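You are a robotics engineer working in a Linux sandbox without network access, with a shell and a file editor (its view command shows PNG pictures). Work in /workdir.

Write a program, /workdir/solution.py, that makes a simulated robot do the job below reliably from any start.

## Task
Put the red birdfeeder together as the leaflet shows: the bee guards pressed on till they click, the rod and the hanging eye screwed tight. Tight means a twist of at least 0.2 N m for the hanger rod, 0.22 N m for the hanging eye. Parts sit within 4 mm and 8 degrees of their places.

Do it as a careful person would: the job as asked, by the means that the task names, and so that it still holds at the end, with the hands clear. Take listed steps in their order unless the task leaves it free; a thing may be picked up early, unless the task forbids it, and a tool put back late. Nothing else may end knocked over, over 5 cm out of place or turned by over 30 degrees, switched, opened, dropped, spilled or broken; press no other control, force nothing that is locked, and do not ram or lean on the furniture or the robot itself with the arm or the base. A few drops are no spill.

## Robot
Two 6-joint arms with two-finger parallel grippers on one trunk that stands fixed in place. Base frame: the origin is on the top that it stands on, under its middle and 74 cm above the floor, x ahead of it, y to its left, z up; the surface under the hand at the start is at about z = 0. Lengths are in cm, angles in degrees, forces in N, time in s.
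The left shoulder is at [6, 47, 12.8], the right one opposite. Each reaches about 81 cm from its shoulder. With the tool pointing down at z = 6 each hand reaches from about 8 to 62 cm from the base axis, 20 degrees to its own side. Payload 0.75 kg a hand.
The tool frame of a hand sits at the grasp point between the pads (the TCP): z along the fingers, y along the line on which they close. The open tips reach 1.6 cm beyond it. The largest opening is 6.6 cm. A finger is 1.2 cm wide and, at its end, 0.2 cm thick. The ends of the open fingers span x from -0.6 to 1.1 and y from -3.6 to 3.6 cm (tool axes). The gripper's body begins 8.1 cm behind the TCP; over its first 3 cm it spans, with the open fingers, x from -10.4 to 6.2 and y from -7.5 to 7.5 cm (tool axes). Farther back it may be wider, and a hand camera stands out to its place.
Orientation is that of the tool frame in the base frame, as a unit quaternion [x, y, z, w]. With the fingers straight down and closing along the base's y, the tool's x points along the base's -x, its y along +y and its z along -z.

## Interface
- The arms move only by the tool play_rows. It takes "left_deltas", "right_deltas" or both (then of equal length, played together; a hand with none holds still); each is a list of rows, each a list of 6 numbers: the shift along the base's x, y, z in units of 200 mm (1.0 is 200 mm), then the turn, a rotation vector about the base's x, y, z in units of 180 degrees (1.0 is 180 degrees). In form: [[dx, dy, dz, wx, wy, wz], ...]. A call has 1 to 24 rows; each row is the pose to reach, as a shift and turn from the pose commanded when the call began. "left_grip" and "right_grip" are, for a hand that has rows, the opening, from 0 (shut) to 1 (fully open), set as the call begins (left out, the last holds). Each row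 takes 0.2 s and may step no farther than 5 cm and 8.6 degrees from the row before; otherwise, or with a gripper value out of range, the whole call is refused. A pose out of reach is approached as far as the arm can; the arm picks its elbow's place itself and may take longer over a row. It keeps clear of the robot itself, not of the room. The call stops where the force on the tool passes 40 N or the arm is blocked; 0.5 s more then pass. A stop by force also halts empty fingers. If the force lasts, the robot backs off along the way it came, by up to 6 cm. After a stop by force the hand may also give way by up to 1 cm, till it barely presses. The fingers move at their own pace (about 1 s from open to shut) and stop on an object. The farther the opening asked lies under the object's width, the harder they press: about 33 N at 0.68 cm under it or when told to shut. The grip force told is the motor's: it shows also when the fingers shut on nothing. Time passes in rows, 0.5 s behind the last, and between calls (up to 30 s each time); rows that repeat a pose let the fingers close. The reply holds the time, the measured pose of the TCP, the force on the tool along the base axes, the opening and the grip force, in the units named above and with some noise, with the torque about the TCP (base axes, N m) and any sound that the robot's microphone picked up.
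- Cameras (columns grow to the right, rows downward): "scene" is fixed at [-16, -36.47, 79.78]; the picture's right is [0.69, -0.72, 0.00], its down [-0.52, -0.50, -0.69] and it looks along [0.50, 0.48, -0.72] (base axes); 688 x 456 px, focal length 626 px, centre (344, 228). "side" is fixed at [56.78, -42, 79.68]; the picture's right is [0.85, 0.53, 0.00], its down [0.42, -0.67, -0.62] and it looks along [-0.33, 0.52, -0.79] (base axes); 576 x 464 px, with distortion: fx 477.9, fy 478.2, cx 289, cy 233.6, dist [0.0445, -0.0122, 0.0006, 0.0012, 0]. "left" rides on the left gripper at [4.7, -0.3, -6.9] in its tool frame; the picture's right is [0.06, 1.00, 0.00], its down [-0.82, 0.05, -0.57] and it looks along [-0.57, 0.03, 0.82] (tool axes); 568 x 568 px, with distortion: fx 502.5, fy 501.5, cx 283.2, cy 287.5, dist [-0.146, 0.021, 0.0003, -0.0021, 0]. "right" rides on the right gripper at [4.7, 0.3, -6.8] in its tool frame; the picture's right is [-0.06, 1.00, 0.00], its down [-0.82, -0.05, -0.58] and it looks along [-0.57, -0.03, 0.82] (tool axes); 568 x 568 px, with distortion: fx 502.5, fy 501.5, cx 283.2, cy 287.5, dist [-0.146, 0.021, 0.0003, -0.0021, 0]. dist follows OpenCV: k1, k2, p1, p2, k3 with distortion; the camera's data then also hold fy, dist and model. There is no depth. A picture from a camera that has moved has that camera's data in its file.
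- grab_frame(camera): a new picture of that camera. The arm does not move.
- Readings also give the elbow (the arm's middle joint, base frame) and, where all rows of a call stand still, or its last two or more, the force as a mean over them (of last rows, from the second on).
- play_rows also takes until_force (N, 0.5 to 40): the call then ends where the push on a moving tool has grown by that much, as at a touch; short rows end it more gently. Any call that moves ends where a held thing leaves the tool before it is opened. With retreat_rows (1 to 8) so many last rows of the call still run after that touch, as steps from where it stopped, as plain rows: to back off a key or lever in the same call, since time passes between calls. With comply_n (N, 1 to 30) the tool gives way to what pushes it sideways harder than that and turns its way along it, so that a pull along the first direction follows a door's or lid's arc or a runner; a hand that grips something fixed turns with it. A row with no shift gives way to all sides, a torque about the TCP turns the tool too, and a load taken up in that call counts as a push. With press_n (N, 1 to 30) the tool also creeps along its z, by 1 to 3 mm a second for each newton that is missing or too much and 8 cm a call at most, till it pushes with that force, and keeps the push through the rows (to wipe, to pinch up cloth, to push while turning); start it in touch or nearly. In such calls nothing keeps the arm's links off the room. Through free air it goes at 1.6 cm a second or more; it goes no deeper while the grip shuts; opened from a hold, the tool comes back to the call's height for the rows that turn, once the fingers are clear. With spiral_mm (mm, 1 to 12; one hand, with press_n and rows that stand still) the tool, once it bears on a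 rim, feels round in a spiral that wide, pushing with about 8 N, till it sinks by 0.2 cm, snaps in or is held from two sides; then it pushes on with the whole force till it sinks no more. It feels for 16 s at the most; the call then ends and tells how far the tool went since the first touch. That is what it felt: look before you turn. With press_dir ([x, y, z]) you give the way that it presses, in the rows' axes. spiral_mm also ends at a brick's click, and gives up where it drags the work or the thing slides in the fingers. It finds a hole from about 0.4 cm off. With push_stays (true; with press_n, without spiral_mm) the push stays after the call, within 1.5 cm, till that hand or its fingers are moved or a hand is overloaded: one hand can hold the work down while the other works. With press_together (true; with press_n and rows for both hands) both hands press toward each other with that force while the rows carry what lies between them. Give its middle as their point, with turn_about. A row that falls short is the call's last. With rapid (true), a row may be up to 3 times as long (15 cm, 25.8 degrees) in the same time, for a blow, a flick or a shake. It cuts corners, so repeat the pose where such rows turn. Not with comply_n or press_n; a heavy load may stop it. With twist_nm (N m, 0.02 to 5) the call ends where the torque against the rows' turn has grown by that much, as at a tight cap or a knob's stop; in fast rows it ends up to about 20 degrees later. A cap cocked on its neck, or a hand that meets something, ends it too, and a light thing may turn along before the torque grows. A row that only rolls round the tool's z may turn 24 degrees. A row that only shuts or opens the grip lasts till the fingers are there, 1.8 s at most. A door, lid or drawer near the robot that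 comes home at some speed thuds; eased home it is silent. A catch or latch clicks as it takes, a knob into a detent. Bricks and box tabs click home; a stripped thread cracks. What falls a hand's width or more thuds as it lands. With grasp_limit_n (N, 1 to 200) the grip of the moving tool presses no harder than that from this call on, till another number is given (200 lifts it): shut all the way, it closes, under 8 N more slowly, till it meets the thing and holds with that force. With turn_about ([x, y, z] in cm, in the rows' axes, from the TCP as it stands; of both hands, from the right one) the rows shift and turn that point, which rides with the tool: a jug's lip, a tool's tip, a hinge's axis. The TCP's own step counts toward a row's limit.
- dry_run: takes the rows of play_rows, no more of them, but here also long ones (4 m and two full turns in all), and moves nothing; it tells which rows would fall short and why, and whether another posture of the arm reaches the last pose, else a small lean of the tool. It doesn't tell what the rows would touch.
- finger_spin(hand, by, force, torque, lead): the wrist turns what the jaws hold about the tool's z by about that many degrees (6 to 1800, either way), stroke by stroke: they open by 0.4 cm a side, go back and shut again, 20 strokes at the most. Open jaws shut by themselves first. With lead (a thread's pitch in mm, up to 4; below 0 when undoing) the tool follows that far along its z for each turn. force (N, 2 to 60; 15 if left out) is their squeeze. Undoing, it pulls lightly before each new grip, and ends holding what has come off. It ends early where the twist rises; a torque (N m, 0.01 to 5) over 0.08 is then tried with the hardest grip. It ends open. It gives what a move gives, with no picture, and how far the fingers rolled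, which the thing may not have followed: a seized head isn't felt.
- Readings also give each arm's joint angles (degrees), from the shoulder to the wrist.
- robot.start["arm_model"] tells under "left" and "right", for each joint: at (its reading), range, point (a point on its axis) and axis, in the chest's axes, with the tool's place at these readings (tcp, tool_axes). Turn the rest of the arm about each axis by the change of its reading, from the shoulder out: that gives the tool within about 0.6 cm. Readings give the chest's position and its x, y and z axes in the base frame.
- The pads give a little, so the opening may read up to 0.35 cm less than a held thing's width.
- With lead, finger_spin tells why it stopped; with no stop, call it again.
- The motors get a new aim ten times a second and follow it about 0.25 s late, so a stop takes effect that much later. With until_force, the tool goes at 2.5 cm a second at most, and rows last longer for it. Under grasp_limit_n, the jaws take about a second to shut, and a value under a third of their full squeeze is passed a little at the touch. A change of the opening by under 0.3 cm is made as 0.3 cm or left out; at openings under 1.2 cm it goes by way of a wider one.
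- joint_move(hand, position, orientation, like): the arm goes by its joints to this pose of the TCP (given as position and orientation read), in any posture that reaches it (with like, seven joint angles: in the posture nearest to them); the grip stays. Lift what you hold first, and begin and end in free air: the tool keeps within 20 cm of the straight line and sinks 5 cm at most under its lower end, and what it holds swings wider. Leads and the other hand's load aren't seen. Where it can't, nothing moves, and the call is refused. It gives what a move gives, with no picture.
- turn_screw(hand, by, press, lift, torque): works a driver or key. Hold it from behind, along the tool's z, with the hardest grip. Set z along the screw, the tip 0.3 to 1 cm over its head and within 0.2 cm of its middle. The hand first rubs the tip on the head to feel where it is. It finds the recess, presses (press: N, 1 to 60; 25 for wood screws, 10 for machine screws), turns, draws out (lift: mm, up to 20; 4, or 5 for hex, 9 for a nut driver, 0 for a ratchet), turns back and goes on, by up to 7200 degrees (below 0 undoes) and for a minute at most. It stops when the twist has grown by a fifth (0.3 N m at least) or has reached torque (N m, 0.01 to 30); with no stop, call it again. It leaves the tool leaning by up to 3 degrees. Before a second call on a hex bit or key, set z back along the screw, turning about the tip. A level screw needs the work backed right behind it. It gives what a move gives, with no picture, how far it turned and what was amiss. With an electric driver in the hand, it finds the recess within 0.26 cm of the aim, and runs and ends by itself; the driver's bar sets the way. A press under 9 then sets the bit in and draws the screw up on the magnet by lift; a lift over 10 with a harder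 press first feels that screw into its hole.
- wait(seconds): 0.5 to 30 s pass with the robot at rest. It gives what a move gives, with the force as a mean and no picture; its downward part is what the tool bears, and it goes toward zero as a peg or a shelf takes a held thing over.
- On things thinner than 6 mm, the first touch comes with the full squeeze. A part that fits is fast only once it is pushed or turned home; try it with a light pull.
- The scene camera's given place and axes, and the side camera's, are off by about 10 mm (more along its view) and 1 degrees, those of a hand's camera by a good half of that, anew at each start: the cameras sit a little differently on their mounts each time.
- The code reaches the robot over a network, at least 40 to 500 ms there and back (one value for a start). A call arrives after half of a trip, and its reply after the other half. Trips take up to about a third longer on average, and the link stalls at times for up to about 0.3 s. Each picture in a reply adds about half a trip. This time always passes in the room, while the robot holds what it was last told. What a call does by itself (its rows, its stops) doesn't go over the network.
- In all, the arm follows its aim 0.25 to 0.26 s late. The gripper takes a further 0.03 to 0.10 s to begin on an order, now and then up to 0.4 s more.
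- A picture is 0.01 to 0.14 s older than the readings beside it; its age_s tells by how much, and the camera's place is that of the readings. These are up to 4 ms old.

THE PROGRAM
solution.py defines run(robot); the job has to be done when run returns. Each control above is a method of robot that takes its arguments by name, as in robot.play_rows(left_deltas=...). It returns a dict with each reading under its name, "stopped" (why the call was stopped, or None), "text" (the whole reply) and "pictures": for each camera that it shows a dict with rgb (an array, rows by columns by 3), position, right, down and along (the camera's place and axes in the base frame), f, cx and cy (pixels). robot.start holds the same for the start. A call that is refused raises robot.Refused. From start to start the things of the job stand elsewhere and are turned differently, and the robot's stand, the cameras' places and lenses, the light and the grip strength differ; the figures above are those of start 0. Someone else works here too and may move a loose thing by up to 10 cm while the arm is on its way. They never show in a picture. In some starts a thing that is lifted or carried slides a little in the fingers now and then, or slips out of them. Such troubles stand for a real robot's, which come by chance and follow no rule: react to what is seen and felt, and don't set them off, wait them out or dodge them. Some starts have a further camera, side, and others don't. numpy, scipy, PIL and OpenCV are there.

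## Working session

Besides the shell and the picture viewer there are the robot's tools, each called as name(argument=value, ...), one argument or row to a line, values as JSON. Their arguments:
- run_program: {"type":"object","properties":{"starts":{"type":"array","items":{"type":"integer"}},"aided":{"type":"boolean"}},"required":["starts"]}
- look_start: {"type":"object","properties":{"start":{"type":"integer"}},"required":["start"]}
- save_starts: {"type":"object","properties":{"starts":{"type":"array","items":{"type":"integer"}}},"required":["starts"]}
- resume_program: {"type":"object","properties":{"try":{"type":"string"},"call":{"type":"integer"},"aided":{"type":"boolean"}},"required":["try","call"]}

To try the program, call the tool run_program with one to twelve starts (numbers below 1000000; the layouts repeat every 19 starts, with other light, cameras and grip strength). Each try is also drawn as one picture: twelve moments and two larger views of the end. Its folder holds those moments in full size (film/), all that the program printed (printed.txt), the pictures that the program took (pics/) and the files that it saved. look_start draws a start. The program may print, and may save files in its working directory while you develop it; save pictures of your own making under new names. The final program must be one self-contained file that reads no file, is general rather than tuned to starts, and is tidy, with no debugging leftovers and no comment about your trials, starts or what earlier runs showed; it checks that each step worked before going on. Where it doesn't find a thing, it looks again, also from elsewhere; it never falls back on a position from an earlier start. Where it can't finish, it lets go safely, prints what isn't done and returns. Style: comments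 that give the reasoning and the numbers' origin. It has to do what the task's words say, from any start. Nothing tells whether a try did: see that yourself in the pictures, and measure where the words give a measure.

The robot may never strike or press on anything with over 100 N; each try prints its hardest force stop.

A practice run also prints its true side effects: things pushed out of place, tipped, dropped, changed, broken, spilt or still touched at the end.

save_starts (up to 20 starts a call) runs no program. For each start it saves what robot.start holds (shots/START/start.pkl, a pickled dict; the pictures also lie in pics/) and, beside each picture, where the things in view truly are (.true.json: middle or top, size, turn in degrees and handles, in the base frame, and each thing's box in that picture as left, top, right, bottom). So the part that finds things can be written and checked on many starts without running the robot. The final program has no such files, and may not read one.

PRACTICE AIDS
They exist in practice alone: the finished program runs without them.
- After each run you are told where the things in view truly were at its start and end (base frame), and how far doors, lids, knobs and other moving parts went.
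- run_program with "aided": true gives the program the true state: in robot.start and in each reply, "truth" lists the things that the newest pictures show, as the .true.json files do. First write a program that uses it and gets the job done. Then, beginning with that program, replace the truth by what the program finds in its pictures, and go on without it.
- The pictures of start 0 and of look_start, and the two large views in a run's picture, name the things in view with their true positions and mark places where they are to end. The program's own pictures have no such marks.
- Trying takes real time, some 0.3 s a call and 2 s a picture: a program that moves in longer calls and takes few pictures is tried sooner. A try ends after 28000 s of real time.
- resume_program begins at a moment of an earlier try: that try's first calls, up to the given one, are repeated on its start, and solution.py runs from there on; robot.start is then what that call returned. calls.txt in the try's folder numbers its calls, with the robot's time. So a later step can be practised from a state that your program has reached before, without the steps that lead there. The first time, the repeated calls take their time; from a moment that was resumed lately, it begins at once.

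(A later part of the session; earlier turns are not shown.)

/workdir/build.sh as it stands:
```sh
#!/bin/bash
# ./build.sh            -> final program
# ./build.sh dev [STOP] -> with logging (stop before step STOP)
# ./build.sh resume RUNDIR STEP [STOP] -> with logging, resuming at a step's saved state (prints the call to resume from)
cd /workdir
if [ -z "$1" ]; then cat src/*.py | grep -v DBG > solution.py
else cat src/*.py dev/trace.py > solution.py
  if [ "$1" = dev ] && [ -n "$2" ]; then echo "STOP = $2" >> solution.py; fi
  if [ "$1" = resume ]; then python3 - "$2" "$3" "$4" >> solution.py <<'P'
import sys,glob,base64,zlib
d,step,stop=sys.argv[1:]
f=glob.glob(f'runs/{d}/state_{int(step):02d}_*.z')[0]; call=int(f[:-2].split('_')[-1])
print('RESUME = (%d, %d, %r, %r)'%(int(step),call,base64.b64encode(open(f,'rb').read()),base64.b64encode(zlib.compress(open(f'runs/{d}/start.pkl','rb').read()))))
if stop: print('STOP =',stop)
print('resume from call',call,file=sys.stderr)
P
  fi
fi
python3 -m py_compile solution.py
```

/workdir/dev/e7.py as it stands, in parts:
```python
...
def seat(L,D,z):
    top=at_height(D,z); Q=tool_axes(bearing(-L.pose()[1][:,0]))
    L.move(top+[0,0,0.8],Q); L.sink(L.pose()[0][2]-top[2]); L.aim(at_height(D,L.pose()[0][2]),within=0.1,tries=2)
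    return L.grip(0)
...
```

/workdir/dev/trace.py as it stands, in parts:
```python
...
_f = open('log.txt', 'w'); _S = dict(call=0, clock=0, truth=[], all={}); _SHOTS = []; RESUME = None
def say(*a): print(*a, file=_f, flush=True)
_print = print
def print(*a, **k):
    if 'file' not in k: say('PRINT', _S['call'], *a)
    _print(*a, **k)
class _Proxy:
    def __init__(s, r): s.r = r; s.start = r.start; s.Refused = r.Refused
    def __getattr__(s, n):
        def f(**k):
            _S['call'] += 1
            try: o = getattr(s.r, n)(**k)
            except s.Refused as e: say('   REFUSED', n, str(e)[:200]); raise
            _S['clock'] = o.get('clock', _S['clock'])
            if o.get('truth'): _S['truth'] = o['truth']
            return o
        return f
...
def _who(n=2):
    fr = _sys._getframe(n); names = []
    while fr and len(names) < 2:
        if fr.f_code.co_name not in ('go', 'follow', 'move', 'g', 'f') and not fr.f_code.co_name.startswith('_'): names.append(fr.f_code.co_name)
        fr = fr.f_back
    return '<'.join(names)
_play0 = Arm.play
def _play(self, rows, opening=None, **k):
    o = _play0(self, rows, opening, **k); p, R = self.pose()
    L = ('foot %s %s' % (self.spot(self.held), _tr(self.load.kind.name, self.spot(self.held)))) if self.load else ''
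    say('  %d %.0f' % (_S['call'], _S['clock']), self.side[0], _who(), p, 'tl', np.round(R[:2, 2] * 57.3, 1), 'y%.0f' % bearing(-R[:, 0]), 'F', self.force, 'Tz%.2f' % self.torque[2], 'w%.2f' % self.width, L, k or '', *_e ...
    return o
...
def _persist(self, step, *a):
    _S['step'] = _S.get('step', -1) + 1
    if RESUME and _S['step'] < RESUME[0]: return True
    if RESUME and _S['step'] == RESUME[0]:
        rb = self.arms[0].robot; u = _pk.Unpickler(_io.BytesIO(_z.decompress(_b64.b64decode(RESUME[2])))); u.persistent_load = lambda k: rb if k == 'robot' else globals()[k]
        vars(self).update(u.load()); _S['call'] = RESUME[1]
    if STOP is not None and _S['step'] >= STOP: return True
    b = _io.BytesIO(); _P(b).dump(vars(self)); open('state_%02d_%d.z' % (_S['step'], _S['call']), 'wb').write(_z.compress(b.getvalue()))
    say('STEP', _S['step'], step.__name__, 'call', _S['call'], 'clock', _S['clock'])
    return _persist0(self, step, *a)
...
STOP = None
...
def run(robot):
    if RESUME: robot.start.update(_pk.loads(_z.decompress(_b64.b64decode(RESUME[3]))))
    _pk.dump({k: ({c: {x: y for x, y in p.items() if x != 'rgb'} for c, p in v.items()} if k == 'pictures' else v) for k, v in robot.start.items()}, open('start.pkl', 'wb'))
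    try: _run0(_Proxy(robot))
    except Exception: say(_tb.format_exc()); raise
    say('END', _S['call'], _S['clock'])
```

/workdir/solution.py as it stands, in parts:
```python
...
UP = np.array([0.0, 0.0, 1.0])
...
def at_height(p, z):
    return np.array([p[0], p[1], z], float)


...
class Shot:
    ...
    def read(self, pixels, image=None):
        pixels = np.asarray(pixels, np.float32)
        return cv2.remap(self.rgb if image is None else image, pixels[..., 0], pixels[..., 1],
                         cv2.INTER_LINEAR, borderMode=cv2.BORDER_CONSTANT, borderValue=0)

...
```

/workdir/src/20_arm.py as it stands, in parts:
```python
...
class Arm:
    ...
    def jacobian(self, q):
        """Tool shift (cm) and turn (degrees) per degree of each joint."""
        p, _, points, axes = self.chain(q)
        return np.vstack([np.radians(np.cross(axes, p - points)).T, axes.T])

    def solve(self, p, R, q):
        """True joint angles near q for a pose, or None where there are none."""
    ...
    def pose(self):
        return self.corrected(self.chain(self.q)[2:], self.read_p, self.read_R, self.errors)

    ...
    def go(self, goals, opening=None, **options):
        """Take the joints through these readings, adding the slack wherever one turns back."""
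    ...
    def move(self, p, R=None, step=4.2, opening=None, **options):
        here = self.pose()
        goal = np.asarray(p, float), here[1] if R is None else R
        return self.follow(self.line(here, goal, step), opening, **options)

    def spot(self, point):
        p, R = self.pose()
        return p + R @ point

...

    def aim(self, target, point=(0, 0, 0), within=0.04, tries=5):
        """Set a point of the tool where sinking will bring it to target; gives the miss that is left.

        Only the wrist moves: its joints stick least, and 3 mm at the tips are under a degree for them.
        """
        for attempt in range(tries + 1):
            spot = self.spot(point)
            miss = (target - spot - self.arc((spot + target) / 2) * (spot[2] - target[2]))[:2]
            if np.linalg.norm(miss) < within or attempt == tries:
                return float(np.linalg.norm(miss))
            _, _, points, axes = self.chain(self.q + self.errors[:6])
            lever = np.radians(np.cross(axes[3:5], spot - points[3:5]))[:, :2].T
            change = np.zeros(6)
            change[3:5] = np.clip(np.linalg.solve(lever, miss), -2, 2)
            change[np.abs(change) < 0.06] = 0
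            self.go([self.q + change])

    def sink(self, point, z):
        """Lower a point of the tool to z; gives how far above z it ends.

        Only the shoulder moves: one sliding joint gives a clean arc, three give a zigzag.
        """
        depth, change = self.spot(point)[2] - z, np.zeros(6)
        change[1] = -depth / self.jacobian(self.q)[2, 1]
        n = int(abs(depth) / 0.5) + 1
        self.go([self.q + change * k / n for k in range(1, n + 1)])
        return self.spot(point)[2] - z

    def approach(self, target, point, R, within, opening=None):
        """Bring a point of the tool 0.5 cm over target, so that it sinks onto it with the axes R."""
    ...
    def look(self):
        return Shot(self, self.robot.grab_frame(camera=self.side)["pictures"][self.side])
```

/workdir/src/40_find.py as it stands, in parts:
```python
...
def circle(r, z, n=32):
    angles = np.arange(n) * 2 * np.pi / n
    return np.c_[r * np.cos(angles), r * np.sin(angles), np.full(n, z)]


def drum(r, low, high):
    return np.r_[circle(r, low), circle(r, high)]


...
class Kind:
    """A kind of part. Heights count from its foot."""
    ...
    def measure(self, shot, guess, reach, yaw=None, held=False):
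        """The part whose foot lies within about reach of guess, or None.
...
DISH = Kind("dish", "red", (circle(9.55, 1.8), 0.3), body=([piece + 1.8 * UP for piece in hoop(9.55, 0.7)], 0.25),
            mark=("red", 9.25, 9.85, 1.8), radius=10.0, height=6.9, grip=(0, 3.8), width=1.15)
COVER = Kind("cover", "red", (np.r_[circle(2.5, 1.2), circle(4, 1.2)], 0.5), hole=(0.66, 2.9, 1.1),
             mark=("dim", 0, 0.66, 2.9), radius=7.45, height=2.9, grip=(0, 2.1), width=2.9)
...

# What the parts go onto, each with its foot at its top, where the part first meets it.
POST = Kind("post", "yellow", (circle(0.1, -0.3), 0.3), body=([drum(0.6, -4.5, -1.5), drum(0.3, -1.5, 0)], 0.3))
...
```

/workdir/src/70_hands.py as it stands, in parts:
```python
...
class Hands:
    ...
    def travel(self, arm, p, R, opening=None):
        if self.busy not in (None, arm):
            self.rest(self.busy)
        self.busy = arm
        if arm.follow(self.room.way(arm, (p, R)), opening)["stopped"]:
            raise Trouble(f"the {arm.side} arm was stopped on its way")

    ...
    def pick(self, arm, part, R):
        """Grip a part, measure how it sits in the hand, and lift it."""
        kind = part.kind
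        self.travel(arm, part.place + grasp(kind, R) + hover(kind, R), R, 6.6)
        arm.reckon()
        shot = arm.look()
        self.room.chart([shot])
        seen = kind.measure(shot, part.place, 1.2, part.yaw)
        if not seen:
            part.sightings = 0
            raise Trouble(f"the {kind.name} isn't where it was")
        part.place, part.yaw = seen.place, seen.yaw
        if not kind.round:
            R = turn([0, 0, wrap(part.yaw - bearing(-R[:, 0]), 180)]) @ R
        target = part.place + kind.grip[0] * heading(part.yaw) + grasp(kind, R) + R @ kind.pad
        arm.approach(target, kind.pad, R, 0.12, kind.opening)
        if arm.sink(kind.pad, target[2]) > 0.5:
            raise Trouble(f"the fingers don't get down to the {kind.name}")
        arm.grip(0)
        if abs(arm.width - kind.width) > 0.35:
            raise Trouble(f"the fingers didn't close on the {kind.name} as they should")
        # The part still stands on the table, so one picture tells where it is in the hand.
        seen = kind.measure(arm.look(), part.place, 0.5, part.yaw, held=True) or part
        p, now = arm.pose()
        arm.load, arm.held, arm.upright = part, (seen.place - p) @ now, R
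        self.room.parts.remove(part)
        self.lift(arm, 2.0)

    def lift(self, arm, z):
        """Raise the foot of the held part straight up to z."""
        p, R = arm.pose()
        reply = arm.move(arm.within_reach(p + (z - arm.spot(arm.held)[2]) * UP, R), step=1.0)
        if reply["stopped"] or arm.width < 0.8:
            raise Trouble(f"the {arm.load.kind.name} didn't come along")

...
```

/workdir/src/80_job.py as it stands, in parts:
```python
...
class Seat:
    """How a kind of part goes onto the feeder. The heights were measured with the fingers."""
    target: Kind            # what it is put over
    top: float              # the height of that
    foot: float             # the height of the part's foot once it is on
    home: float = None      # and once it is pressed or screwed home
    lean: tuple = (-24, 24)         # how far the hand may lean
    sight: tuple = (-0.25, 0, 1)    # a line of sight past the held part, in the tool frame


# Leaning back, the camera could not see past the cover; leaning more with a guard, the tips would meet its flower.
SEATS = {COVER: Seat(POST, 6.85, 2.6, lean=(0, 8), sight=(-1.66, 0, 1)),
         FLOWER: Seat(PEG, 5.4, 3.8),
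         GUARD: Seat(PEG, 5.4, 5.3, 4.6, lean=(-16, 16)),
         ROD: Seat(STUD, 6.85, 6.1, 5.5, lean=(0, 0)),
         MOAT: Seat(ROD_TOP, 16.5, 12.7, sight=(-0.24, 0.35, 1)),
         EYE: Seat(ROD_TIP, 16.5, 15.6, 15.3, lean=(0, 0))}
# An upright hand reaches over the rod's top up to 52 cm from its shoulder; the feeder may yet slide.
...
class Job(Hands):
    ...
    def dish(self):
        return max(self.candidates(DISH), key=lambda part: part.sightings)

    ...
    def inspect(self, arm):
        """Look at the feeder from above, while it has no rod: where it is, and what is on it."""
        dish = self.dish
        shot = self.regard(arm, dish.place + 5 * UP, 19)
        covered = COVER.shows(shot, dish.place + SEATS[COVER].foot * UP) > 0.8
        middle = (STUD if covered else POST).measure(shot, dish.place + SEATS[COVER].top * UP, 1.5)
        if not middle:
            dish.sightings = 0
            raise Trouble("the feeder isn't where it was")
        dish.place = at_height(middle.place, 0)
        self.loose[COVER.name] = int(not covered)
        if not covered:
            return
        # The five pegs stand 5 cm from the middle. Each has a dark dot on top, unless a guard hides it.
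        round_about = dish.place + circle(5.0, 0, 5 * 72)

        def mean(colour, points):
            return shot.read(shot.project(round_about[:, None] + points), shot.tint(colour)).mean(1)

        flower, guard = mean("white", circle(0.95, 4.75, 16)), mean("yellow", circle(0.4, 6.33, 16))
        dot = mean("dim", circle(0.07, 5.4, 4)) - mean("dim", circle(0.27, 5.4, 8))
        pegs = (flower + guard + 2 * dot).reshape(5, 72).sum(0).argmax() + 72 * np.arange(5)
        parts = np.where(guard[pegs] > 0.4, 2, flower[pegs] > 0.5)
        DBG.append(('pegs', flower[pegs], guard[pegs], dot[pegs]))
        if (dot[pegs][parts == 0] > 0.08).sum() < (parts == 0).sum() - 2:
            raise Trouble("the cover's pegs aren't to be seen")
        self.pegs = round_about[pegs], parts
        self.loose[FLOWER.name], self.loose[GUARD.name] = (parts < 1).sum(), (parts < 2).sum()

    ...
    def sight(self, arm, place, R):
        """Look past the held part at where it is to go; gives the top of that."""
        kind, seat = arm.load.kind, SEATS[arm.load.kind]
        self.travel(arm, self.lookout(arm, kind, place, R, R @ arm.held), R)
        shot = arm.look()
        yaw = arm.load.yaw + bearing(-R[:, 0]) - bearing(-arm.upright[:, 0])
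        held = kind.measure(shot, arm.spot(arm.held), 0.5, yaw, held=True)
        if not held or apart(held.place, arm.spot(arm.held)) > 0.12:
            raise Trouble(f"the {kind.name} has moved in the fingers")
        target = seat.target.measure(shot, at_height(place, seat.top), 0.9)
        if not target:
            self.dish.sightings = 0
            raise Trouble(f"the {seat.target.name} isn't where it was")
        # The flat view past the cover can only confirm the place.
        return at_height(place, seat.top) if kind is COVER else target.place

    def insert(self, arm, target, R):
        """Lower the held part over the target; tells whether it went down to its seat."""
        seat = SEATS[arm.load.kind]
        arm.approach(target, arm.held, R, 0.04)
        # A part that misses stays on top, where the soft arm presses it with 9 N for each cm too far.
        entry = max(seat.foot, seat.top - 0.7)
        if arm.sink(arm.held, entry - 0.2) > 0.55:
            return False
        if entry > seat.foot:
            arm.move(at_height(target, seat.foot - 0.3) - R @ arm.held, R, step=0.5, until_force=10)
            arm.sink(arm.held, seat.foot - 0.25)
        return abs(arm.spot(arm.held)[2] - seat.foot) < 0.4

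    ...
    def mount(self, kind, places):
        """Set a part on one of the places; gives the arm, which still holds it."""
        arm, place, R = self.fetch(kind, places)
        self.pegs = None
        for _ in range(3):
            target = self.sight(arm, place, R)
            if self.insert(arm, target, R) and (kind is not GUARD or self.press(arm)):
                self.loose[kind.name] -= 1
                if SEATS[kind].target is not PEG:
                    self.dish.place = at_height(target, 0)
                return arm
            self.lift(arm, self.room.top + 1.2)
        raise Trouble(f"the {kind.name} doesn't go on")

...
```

```bash
cd /workdir; python3 - <<'P'
import re
def sub(f,a,b):
    s=open(f).read(); assert s.count(a)==1,(f,a,s.count(a)); open(f,'w').write(s.replace(a,b))
A='src/20_arm.py'
sub(A,'''        """Lower a point of the tool to z; gives how far above z it ends.

        Only the shoulder moves: one sliding joint gives a clean arc, three give a zigzag.
        """
        depth, change = self.spot(point)[2] - z, np.zeros(6)
        change[1] = -depth / self.jacobian(self.q)[2, 1]
        n = int(abs(depth) / 0.5) + 1
        self.go([self.q + change * k / n for k in range(1, n + 1)])
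        return self.spot(point)[2] - z
''','''        """Lower a point of the tool to z, or till it bears on something; gives how far above z it ends.

        Only the shoulder moves: one sliding joint gives a clean arc, three give a zigzag.
        """
        for _ in range(3):
            depth, change = self.spot(point)[2] - z, np.zeros(6)
            change[1] = -depth / self.jacobian(self.q)[2, 1]
            n = int(abs(depth) / 0.5) + 1
            self.go([self.q + change * k / n for k in range(1, n + 1)])
            if self.spot(point)[2] - z < 0.27 or self.force[2] > 5:        # friction reads as up to 3 N
                break
        return self.spot(point)[2] - z
''')
sub(A,'within=0.04, tries=5','within=0.07, tries=5')
sub(A,'np.clip(np.linalg.solve(lever, miss), -2, 2)','np.clip(0.8 * np.linalg.solve(lever, miss), -2, 2)')
F='src/40_find.py'
s=open(F).read(); i=s.index('# What the parts go onto')
open(F,'w').write(s[:i]+'''# What the parts go onto. Their heights count from the table.
POST = Kind("post", "yellow", (circle(0.1, 6.55), 0.3), body=([drum(0.6, 2.35, 5.35), drum(0.3, 5.35, 6.85)], 0.3), height=6.85)
STUD = Kind("stud", "yellow", POST.probe, body=([circle(0.6, 5.35), drum(0.3, 5.35, 6.85)], 0.3), height=6.85)
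PEG = Kind("peg", "red", (circle(0.3, 5.4), 1e-3), hole=(0.16, 5.4, 0.27), height=5.4)
ROD_TOP = Kind("rod's top", "yellow", (circle(0.1, 16), 0.3), body=([drum(0.9, 12.1, 12.5), drum(0.3, 12.5, 16.5)], 0.3), height=16.5)
ROD_TIP = Kind("rod's tip", "yellow", ROD_TOP.probe, body=([drum(0.3, 15.3, 16.5)], 0.3), height=16.5)
''')
H='src/70_hands.py'
sub(H,'''        kind = part.kind
        self.travel(arm, part.place + grasp''','''        kind = part.kind
        looks = POST if kind is DISH else kind       # from close by, little shows of the dish's rim
        self.travel(arm, part.place + grasp''')
sub(H,'seen = kind.measure(shot, part.place, 1.2, part.yaw)','seen = looks.measure(shot, part.place, 1.2, part.yaw)')
sub(H,'seen = kind.measure(arm.look(), part.place, 0.5','seen = looks.measure(arm.look(), part.place, 0.5')
J='src/80_job.py'
sub(J,'''    top: float              # the height of that
''','')
s=open(J).read()
s=s.replace('Seat(POST, 6.85,','Seat(POST,').replace('Seat(PEG, 5.4,','Seat(PEG,').replace('Seat(STUD, 6.85,','Seat(STUD,').replace('Seat(ROD_TOP, 16.5,','Seat(ROD_TOP,').replace('Seat(ROD_TIP, 16.5,','Seat(ROD_TIP,')
open(J,'w').write(s)
sub(J,'''in the tool frame


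# Leaning''','''in the tool frame

    @property
    def top(self):
        return self.target.height


# Leaning''')
sub(J,'measure(shot, dish.place + SEATS[COVER].top * UP, 1.5)','measure(shot, dish.place, 1.5)')
sub(J,'dish.place = at_height(middle.place, 0)','dish.place = middle.place')
sub(J,'seat.target.measure(shot, at_height(place, seat.top), 0.9)','seat.target.measure(shot, place, 0.9)')
sub(J,'return at_height(place, seat.top) if kind is COVER else target.place','return at_height(place if kind is COVER else target.place, seat.top)')
sub(J,'''        arm.approach(target, arm.held, R, 0.04)''','''        arm.approach(target, arm.held, R, 0.07)''')
sub(J,'''        if entry > seat.foot:
            arm.move(at_height(target, seat.foot - 0.3) - R @ arm.held, R, step=0.5, until_force=10)
            arm.sink(arm.held, seat.foot - 0.25)
        return abs''','''        if entry > seat.foot + 1:       # too long a way for the shoulder's arc
            arm.move(at_height(target, seat.foot + 0.3) - R @ arm.held, R, step=0.5, until_force=10)
        if entry > seat.foot:
            arm.sink(arm.held, seat.foot - 0.2)
        return abs''')
sub(J,'''            self.lift(arm, self.room.top + 1.2)
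        raise''','''            arm.sink(arm.held, SEATS[kind].top + 0.7)
        raise''')
T='dev/trace.py'
sub(T,'''    o = _play0(self, rows, opening, **k); p, R = self.pose()
''','''    c0, q0, t0 = self.command.copy(), self.q.copy(), _S['clock']
    o = _play0(self, rows, opening, **k); p, R = self.pose()
    _pk.dump(dict(call=_S['call'], side=self.side, who=_who(), c0=c0, q0=q0, rows=np.array(rows), c1=self.command.copy(), q1=self.q.copy(), rp=self.read_p, rR=self.read_R, F=self.force, T=self.torque, t0=t0, t1=_S['clock'], stopped=o['stopped']), _J); _J.flush()
''')
sub(T,"def say(*a)","_J = open('joints.pkl', 'wb'); SKIP = (); LIMIT = 1e9\ndef say(*a)")
sub(T,"    if STOP is not None and _S['step'] >= STOP: return True\n","    if STOP is not None and _S['step'] >= STOP or _S['step'] in SKIP: return True\n")
sub(T,"            _S['call'] += 1\n","            _S['call'] += 1\n            if _S['clock'] > LIMIT or _S.get('troubles', 0) > TROUBLES: raise _Enough()\n")
sub(T,"class _Proxy:","TROUBLES = 99\nclass _Enough(Exception): pass\nclass _Proxy:")
sub(T,"    if 'file' not in k: say('PRINT', _S['call'], *a)\n    _print(*a, **k)","    if 'file' in k: return _print(*a, **k)\n    say('PRINT', _S['call'], *a); _S['troubles'] = _S.get('troubles', 0) + 1")
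sub(T,"    except Exception: say","    except _Enough: say('PRINT ENOUGH')\n    except Exception: say")
P
sed -i 's/^python3 -m py_compile solution.py/[ -n "$1" ] \&\& echo "$EXTRA" >> solution.py\npython3 -m py_compile solution.py/' build.sh
EXTRA="SKIP=(4,5,6,7,9,10,11,12); LIMIT=700; TROUBLES=3" ./build.sh dev; tail -3 solution.py
sed -n 1,60p dev/mock.py
```

```text
    except Exception: say(_tb.format_exc()); raise
    say('END', _S['call'], _S['clock'])
SKIP=(4,5,6,7,9,10,11,12); LIMIT=700; TROUBLES=3
# kinematic dry run of the planner on the true layouts
from lib import *
from lay import layout
import lib, time, traceback
K={'nectar dish':DISH,'feeder cover':COVER,'feeder flower':FLOWER,'bee guard':GUARD,'hanger rod':ROD,'ant moat':MOAT,'hanging eye':LYING_EYE}
class Refused(Exception): pass
def play(self,commands,opening=None,**k):
    if opening is not None: self.width=opening if opening>0 else J.want
    q0=self.command
    for q in commands:
        n=int(np.abs(q-q0).max()/4)+1
        for s in range(1,n+1): check(self,q0+(q-q0)*s/n)
        q0=q
    self.command=np.array(commands[-1]); self.q=self.command.copy(); self.read_p,self.read_R=self.chain(self.q)[:2]
    ST['rows']+=len(commands)+3
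    return dict(stopped=None,text='heard: snap')
def check(arm,q):
    p,R=arm.chain(q)[:2]; sh=hand(arm.width); P=p+sh[:,:3]@R.T; r=sh[:,3]
    for t in CL:
        c=np.array(t['centre'])
        if 'leaflet' in t['name']:
            n=heading(t['yaw']+90); u=(P-c)@n+9.65; v=abs((P-c)@np.cross(UP,n))-21
            g=np.maximum.reduce([P[:,2]/1.73-u-r,v-r,P[:,2]-26.5]).min()
        else: g=np.maximum(np.hypot(*(P-c)[:,:2].T)-min(t['size'][:2])/2-r,P[:,2]-t['size'][2]).min()
        if g<ST['gap'][0]: ST["gap"]=(round(float(g),1),t['name'],ST['step'])
    g=(np.hypot(*P[:,:2].T)-3-r).min()
    if g<ST['mast'][0]: ST["mast"]=(round(float(g),1),ST['step'])
    ST['q5']=min(ST['q5'],abs(q[4]))
Arm.play=play; Arm.reckon=lambda s:None; Arm.look=lambda s:None; Arm.bear=lambda s,f:None; Arm.push=lambda s,f:dict(stopped=None,text='heard: snap')
lib.SLACK[:]=0; CH=Room.chart; Room.chart=lambda s,x:None
Kind.measure=lambda s,shot,g,reach,yaw=None,held=False:Part(s,np.array(g,float),yaw or 0.)
def lean_of(R): return int(round(-np.degrees(np.arcsin(R[2,0]))))
class M(Job):
    def survey(s):
        for a in s.arms: s.rest(a)
        for t in T:
            if t['name'] in K and all(apart(p.place,t['centre'])>1 for p in s.room.parts): s.room.parts.append(Part(K[t['name']],at_height(t['centre'],0),t['yaw']-90,1,2))
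        s.state=np.zeros(5,int)
        if N<12: CH(s.room,[x for x in load(N+19)[1] if x.tag=='s'])
        else:
            g=np.mgrid[LOW[0]:HIGH[0]:CELL,LOW[1]:HIGH[1]:CELL,:1].transpose(1,2,3,0)[:,:,0]; s.room.bare[:]=1
            for t in CL:
                d=g-t['centre']
                if 'leaflet' in t['name']: n=heading(t['yaw']+90); s.room.bare[(d@n>-9.65)&(abs(d@np.cross(UP,n))<21)]=0
                else: s.room.bare[np.hypot(d[...,0],d[...,1])<min(t['size'][:2])/2]=0
            CH(s.room,[])
        for k in s.kinds: assert len(s.known(k))==s.loose[k.name],k.name
    def inspect(s,arm):
        s.regard(arm,s.dish.place+5*UP,19); s.pegs=s.dish.place+circle(5,0,5)@turn([0,0,17*N]).T,s.state.copy()
    def pick(s,arm,part,R):
        s.want=part.kind.width; ST['step']=part.kind.name; O.append('%s%s%s'%(arm.side[0].upper(),part.kind.name[:2],'%+d'%lean_of(R) if lean_of(R) else '')); ST['n']+=1; super().pick(arm,part,R)
    def put(s,arm,spot,R): O[-1]+='>(%d,%d)'%tuple(spot[:2]); super().put(arm,spot,R)
    def insert(s,arm,t,R):
        if arm.load.kind in(FLOWER,GUARD): s.state[np.linalg.norm(s.dish.place+circle(5,0,5)@turn([0,0,17*N]).T-t,axis=1).argmin()]+=1
        return super().insert(arm,t,R)
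    def screw(s,arm,kind):
        arm.spin(arm.spin_left()); arm.spin(-330); arm.spin(165); s.release(arm)
    def persist(s,step,*a):
        try: step(*a); return True
        except Trouble as e: O.append('TROUBLE '+str(e)); traceback.print_exc(limit=-3) if len(sys.argv)==2 else 0; return False
```

run_program(
  starts=[19,20,22,24,27,29],
  aided=true,
)

```text
start 19: the program ran to its end; ended at 470 s after 342 calls; force stops 0; side effects: hf rod is still touched; picture: runs/017_start19/film.png
truly, at the start (base frame, cm): nectar dish middle [28.1, 19.8, 3.4], turned -5.0 degrees; feeder cover middle [35.0, 43.7, 1.5], turned 90.0 degrees; feeder flower middle [19.9, 4.1, 0.7], turned -106.0 degrees; feeder flower middle [53.5, -11.8, 0.7], turned -121.0 degrees; feeder flower middle [40.1, -12.5, 0.7], turned -47.0 degrees; feeder flower middle [46.6, -3.1, 0.7], turned -19.0 degrees; feeder flower middle [38.8, -5.3, 0.7], turned -101.0 degrees; ant moat middle [51.4, 45.4, 1.3], turned 118.0 degrees; bee guard middle [31.4, 5.7, 0.9], turned -106.0 degrees; bee guard middle [18.1, -3.0, 0.9], turned -1.0 degrees; bee guard middle [26.8, -13.6, 0.9], turned -170.0 degrees; bee guard middle [42.7, -19.5, 0.9], turned 169.0 degrees; bee guard middle [32.5, -10.8, 0.9], turned -152.0 degrees; hanger rod middle [46.8, 28.6, 5.5], turned 54.0 degrees; hanging eye middle [39.7, 3.8, 1.2], turned 116.0 degrees; foam sieve middle [24.0, -28.0, 1.4], turned -90.0 degrees
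truly, at the end (base frame, cm): nectar dish middle [27.8, 20.8, 3.4], turned -44.0 degrees; feeder cover middle [27.8, 20.8, 4.0], turned 4.0 degrees; feeder flower middle [19.9, 4.1, 0.7], turned -106.0 degrees; feeder flower middle [23.2, 18.9, 4.4], turned -52.0 degrees; feeder flower middle [40.1, -12.5, 0.7], turned -47.0 degrees; feeder flower middle [46.6, -3.1, 0.7], turned -19.0 degrees; feeder flower middle [38.8, -5.3, 0.7], turned -101.0 degrees; ant moat middle [51.4, 45.4, 1.3], turned 118.0 degrees; bee guard middle [31.4, 5.7, 0.9], turned -106.0 degrees; bee guard middle [18.1, -3.0, 0.9], turned -1.0 degrees; bee guard middle [17.9, 8.0, 0.9], turned 180.0 degrees; bee guard middle [42.7, -19.5, 0.9], turned 169.0 degrees; bee guard middle [23.2, 19.0, 5.5], turned 171.0 degrees; hanger rod middle [27.8, 20.8, 11.0], turned -4.0 degrees; hanging eye middle [39.7, 3.8, 1.2], turned 116.0 degrees; juicer base middle [34.0, -58.0, 7.6], turned -90.0 degrees

start 20: the program ran to its end; ended at 349 s after 222 calls; force stops 0; side effects: hf rod is still touched; picture: runs/017_start20/film.png
truly, at the start (base frame, cm): nectar dish middle [41.0, -7.7, 3.4], turned -95.0 degrees; feeder cover middle [22.7, 21.8, 1.5], turned 22.0 degrees; feeder flower middle [30.1, -27.3, 0.7], turned 89.0 degrees; feeder flower middle [42.0, -37.3, 0.7], turned -94.0 degrees; feeder flower middle [29.1, -35.6, 0.7], turned 16.0 degrees; feeder flower middle [26.4, -4.3, 0.7], turned -27.0 degrees; feeder flower middle [20.6, 0.4, 0.7], turned 0.0 degrees; ant moat middle [46.6, 21.0, 1.3], turned -180.0 degrees; bee guard middle [21.7, -35.8, 0.9], turned -17.0 degrees; bee guard middle [5.8, -8.5, 0.9], turned -159.0 degrees; bee guard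 middle [21.7, -28.2, 0.9], turned -124.0 degrees; bee guard middle [46.0, -31.8, 0.9], turned -87.0 degrees; bee guard middle [39.5, -29.4, 0.9], turned 79.0 degrees; hanger rod middle [34.4, 7.5, 5.5], turned 72.0 degrees; hanging eye middle [51.2, -27.9, 1.2], turned -84.0 degrees; foam sieve middle [24.0, -48.0, 1.4], turned -90.0 degrees
truly, at the end (base frame, cm): nectar dish middle [37.9, -10.5, 3.4], turned -95.0 degrees; feeder cover middle [37.9, -10.6, 4.1], turned -23.0 degrees; feeder flower middle [30.1, -27.3, 0.7], turned 89.0 degrees; feeder flower middle [42.0, -37.3, 0.7], turned -94.0 degrees; feeder flower middle [29.1, -35.6, 0.7], turned 16.0 degrees; feeder flower middle [26.4, -4.3, 0.7], turned -27.0 degrees; feeder flower middle [35.9, -15.2, 4.5], turned -29.0 degrees; ant moat middle [46.6, 21.0, 1.3], turned -180.0 degrees; bee guard middle [21.7, -35.8, 0.9], turned -17.0 degrees; bee guard middle [5.8, -8.5, 0.9], turned -159.0 degrees; bee guard middle [21.7, -28.2, 0.9], turned -124.0 degrees; bee guard middle [46.0, -31.8, 0.9], turned -87.0 degrees; bee guard middle [35.9, -15.2, 5.5], turned 94.0 degrees; hanger rod middle [39.4, -9.5, 13.4], turned 28.0 degrees; hanging eye middle [51.2, -27.9, 1.2], turned -84.0 degrees; purple arched cover middle [34.1, 46.4, 1.9], turned -140.0 degrees

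start 22: the program ran to its end; ended at 156 s after 87 calls; force stops 0; side effects: none; picture: runs/017_start22/film.png
truly, at the start (base frame, cm): nectar dish middle [34.0, -3.0, 3.4], turned -90.0 degrees; feeder cover middle [35.4, 23.7, 1.5], turned 17.0 degrees; feeder flower middle [21.4, -32.7, 0.7], turned -59.0 degrees; feeder flower middle [50.9, -36.1, 0.7], turned -110.0 degrees; feeder flower middle [40.0, -29.9, 0.7], turned -28.0 degrees; feeder flower middle [49.8, 4.4, 0.7], turned -94.0 degrees; feeder flower middle [9.3, -11.2, 0.7], turned 71.0 degrees; ant moat middle [58.3, 25.7, 1.3], turned 166.0 degrees; bee guard middle [26.8, -41.4, 0.9], turned -83.0 degrees; bee guard middle [46.0, -30.0, 0.9], turned 94.0 degrees; bee guard middle [17.1, -18.4, 0.9], turned 111.0 degrees; bee guard middle [7.3, -31.3, 0.9], turned 144.0 degrees; bee guard middle [40.2, -21.1, 0.9], turned -54.0 degrees; hanger rod middle [48.6, 15.0, 5.5], turned 119.0 degrees; hanging eye middle [19.1, -7.8, 1.2], turned -59.0 degrees; foam sieve middle [24.0, -48.0, 1.4], turned -90.0 degrees
truly, at the end (base frame, cm): nectar dish middle [30.3, 3.5, 3.4], turned -90.0 degrees; feeder cover middle [35.4, 23.7, 1.5], turned 17.0 degrees; feeder flower middle [21.4, -32.7, 0.7], turned -59.0 degrees; feeder flower middle [50.9, -36.1, 0.7], turned -110.0 degrees; feeder flower middle [40.0, -29.9, 0.7], turned -28.0 degrees; feeder flower middle [49.8, 4.4, 0.7], turned -94.0 degrees; feeder flower middle [9.3, -11.2, 0.7], turned 71.0 degrees; ant moat middle [58.3, 25.7, 1.3], turned 166.0 degrees; bee guard middle [26.8, -41.4, 0.9], turned -83.0 degrees; bee guard middle [46.0, -30.0, 0.9], turned 94.0 degrees; bee guard middle [17.1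, -18.4, 0.9], turned 111.0 degrees; bee guard middle [7.3, -31.3, 0.9], turned 144.0 degrees; bee guard middle [40.2, -21.1, 0.9], turned -54.0 degrees; hanger rod middle [48.6, 15.0, 5.5], turned 119.0 degrees; hanging eye middle [19.1, -7.8, 1.2], turned -59.0 degrees; juicing bowl middle [39.5, -51.3, 3.1], turned -90.0 degrees

start 24: the program ran to its end; ended at 449 s after 321 calls; force stops 2, the hardest at 51 N; side effects: none; picture: runs/017_start24/film.png
truly, at the start (base frame, cm): nectar dish middle [33.2, 13.1, 3.4], turned -90.0 degrees; feeder cover middle [11.1, 26.6, 1.5], turned -36.0 degrees; feeder flower middle [31.7, -5.8, 0.7], turned 170.0 degrees; feeder flower middle [14.5, -6.9, 0.7], turned -154.0 degrees; feeder flower middle [46.8, -2.2, 0.7], turned 36.0 degrees; feeder flower middle [17.5, 4.4, 0.7], turned -70.0 degrees; feeder flower middle [23.6, -19.1, 0.7], turned 94.0 degrees; ant moat middle [43.0, 52.0, 1.3], turned 32.0 degrees; bee guard middle [21.3, -7.1, 0.9], turned 169.0 degrees; bee guard middle [35.3, -17.1, 0.9], turned -92.0 degrees; bee guard middle [11.5, 12.3, 0.9], turned -89.0 degrees; bee guard middle [39.3, -3.4, 0.9], turned -175.0 degrees; bee guard middle [40.9, -7.0, 0.9], turned -58.0 degrees; hanger rod middle [46.8, 34.8, 5.5], turned 84.0 degrees; hanging eye middle [42.1, -16.9, 1.2], turned 50.0 degrees; foam sieve middle [24.0, -28.0, 1.4], turned -90.0 degrees
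truly, at the end (base frame, cm): nectar dish middle [32.9, 11.9, 3.4], turned -164.0 degrees; feeder cover middle [32.9, 11.9, 4.1], turned -80.0 degrees; feeder flower middle [31.7, -5.8, 0.7], turned 170.0 degrees; feeder flower middle [14.5, -6.9, 0.7], turned -154.0 degrees; feeder flower middle [46.8, -2.2, 0.7], turned 36.0 degrees; feeder flower middle [17.5, 4.4, 0.7], turned -70.0 degrees; feeder flower middle [28.0, 11.1, 4.5], turned 18.0 degrees; ant moat middle [43.0, 52.0, 1.3], turned 32.0 degrees; bee guard middle [21.3, -7.1, 0.9], turned 169.0 degrees; bee guard middle [28.0, 11.1, 5.5], turned -150.0 degrees; bee guard middle [11.5, 12.3, 0.9], turned -89.0 degrees; bee guard middle [39.3, -3.4, 0.9], turned -175.0 degrees; bee guard middle [40.9, -7.0, 0.9], turned -58.0 degrees; hanger rod middle [32.9, 11.9, 11.0], turned -42.0 degrees; hanging eye middle [42.1, -16.9, 1.2], turned 50.0 degrees; juicer base middle [34.0, -58.0, 7.6], turned -90.0 degrees

start 27: the program ran to its end; ended at 373 s after 261 calls; force stops 0; side effects: none; picture: runs/017_start27/film.png
truly, at the start (base frame, cm): nectar dish middle [30.3, 17.9, 3.4], turned -84.0 degrees; feeder cover middle [32.6, 38.9, 1.5], turned -98.0 degrees; feeder flower middle [17.3, -17.6, 0.7], turned -122.0 degrees; feeder flower middle [23.4, -12.2, 0.7], turned 87.0 degrees; feeder flower middle [30.1, 2.5, 0.7], turned -115.0 degrees; feeder flower middle [40.2, -18.9, 0.7], turned -44.0 degrees; feeder flower middle [5.8, 13.8, 0.7], turned -103.0 degrees; ant moat middle [46.6, 41.4, 1.3], turned -151.0 degrees; bee guard middle [39.6, -8.0, 0.9], turned -162.0 degrees; bee guard middle [34.9, -11.9, 0.9], turned -14.0 degrees; bee guard middle [52.7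, -13.3, 0.9], turned -19.0 degrees; bee guard middle [6.8, -2.5, 0.9], turned 15.0 degrees; bee guard middle [47.9, 3.4, 0.9], turned -45.0 degrees; hanger rod middle [45.7, 28.9, 5.5], turned 84.0 degrees; hanging eye middle [46.0, 10.1, 1.2], turned -143.0 degrees; foam sieve middle [24.0, -28.0, 1.4], turned -90.0 degrees
truly, at the end (base frame, cm): nectar dish middle [32.6, 18.7, 3.4], turned 176.0 degrees; feeder cover middle [32.6, 18.7, 4.1], turned 131.0 degrees; feeder flower middle [17.3, -17.6, 0.7], turned -122.0 degrees; feeder flower middle [23.4, -12.2, 0.7], turned 87.0 degrees; feeder flower middle [30.1, 2.5, 0.7], turned -115.0 degrees; feeder flower middle [40.2, -18.9, 0.7], turned -44.0 degrees; feeder flower middle [5.8, 13.8, 0.7], turned -103.0 degrees; ant moat middle [46.6, 41.4, 1.3], turned -151.0 degrees; bee guard middle [39.6, -8.0, 0.9], turned -162.0 degrees; bee guard middle [34.9, -11.9, 0.9], turned -14.0 degrees; bee guard middle [52.7, -13.3, 0.9], turned -19.0 degrees; bee guard middle [6.8, -2.5, 0.9], turned 15.0 degrees; bee guard middle [30.6, 23.3, 5.5], turned -159.0 degrees; hanger rod middle [32.6, 18.7, 11.0], turned -39.0 degrees; hanging eye middle [46.0, 10.1, 1.2], turned -143.0 degrees; juicer base middle [34.0, -58.0, 7.6], turned -90.0 degrees

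start 29: the program ran to its end; ended at 518 s after 319 calls; force stops 3, the hardest at 53 N; side effects: hf rod is still touched; picture: runs/017_start29/film.png
truly, at the start (base frame, cm): nectar dish middle [35.2, 6.5, 3.4], turned -84.0 degrees; feeder cover middle [21.5, 29.8, 1.5], turned -46.0 degrees; feeder flower middle [16.4, -18.4, 0.7], turned 24.0 degrees; feeder flower middle [12.1, -3.1, 0.7], turned 94.0 degrees; feeder flower middle [13.6, 4.2, 0.7], turned -148.0 degrees; feeder flower middle [9.3, -25.4, 0.7], turned -136.0 degrees; feeder flower middle [20.7, -6.5, 0.7], turned 77.0 degrees; ant moat middle [38.0, 30.6, 1.3], turned -105.0 degrees; bee guard middle [31.0, -14.3, 0.9], turned -153.0 degrees; bee guard middle [25.1, -11.2, 0.9], turned -43.0 degrees; bee guard middle [49.0, 12.4, 0.9], turned -111.0 degrees; bee guard middle [45.2, -21.9, 0.9], turned 28.0 degrees; bee guard middle [33.1, -19.8, 0.9], turned -47.0 degrees; hanger rod middle [49.0, 21.9, 5.5], turned 116.0 degrees; hanging eye middle [37.4, -12.8, 1.2], turned -155.0 degrees; foam sieve middle [24.0, -38.0, 1.4], turned -90.0 degrees
truly, at the end (base frame, cm): nectar dish middle [36.7, 2.9, 3.4], turned -128.0 degrees; feeder cover middle [36.6, 2.9, 4.1], turned -106.0 degrees; feeder flower middle [31.8, 4.3, 4.4], turned -36.0 degrees; feeder flower middle [12.1, -3.1, 0.7], turned 94.0 degrees; feeder flower middle [13.6, 4.2, 0.7], turned -148.0 degrees; feeder flower middle [9.3, -25.4, 0.7], turned -136.0 degrees; feeder flower middle [20.7, -6.5, 0.7], turned 77.0 degrees; ant moat middle [38.0, 30.6, 1.3], turned -105.0 degrees; bee guard middle [31.0, -14.3, 0.9], turned -153.0 degrees; bee guard middle [25.1, -11.2, 0.9], turned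 -43.0 degrees; bee guard middle [49.0, 12.4, 0.9], turned -111.0 degrees; bee guard middle [31.8, 4.3, 5.5], turned 12.0 degrees; bee guard middle [33.1, -19.8, 0.9], turned -47.0 degrees; hanger rod middle [36.7, 2.9, 11.0], turned 1.0 degrees; hanging eye middle [37.4, -12.8, 1.2], turned -155.0 degrees; juicing bowl middle [39.5, -41.4, 3.1], turned -90.0 degrees
```

```bash
cd /workdir; for s in 19 20 22 24 27 29; do echo "== $s"; grep "STEP\|PRINT\|< insert\|< press\|REFUSED\|Error" runs/017_start$s/log.txt | sed 's/fit_on_peg//; s/call//; s/clock//' | tr '\n' ';' | cut -c1-1100; echo; done
```

```text
== 19
STEP 0 g  0  0;STEP 1 place_dish  37  60.8;STEP 2 fit_cover  40  77.6;< insert True;STEP 3   63  105.0;< insert True;STEP 8   88  145.6;< insert True;< press False;PRINT 120 Trouble: the bee guard has moved in the fingers.;< insert True;< press True;STEP 13 fit_rod  161  234.2;PRINT 173 Trouble: the rod has moved in the fingers.;< insert True;PRINT 339 Trouble: the fingers didn't close on the rod as they should.;PRINT 342 Trouble: no rod is to be seen.;PRINT ENOUGH;

== 20
STEP 0 g  0  0;STEP 1 place_dish  37  69.8;STEP 2 fit_cover  56  105.8;PRINT 60 Trouble: the cover isn't where it was.;< insert True;STEP 3   106  180.6;< insert True;STEP 8   127  208.3;< insert True;< press True;STEP 13 fit_rod  154  244.3;PRINT 182 Trouble: the rod has moved in the fingers.;PRINT 202 Trouble: the rod has moved in the fingers.;PRINT 222 Trouble: the rod has moved in the fingers.;PRINT ENOUGH;

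== 22
STEP 0 g  0  0;STEP 1 place_dish  57  113.8;STEP 2 fit_cover  78  145.0;PRINT 78 Trouble: no arm gets the cover to its place.;PRINT 81 Trouble: no arm gets the cover to its place.;PRINT 84 Trouble: no arm gets the cover to its place.;PRINT 87 Trouble: no arm gets the cover to its place.;PRINT ENOUGH;

== 24
STEP 0 g  0  0;STEP 1 place_dish  47  89.1;STEP 2 fit_cover  50  96.1;< insert True;STEP 3   73  122.8;< insert True;STEP 8   99  157.6;< insert True;< press True;STEP 13 fit_rod  128  198.1;PRINT 140 Trouble: the rod has moved in the fingers.;< insert True;PRINT 315 Trouble: the fingers didn't close on the rod as they should.;PRINT 318 Trouble: no rod is to be seen.;PRINT 321 Trouble: no rod is to be seen.;PRINT ENOUGH;

== 27
STEP 0 g  0  0;STEP 1 place_dish  37  64.8;STEP 2 fit_cover  40  82.0;< insert True;STEP 3   65  112.5;STEP 8   65  112.5;< insert True;< press True;STEP 13 fit_rod  96  149.4;PRINT 109 Trouble: the rod has moved in the fingers.;< insert True;PRINT 255 Trouble: the fingers didn't close on the rod as they should.;PRINT 258 Trouble: no rod is to be seen.;PRINT 261 Trouble: no rod is to be seen.;PRINT ENOUGH;

== 29
STEP 0 g  0  0;STEP 1 place_dish  45  95.1;STEP 2 fit_cover  48  102.5;< insert True;STEP 3   71  135.3;< insert False;< insert True;STEP 8   106  187.7;< insert True;< press True;STEP 13 fit_rod  135  236.3;< insert True;PRINT 310 Trouble: the fingers didn't close on the rod as they should.;PRINT 313 Trouble: no rod is to be seen.;PRINT 316 Trouble: no rod is to be seen.;PRINT 319 Trouble: no rod is to be seen.;PRINT ENOUGH;
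```

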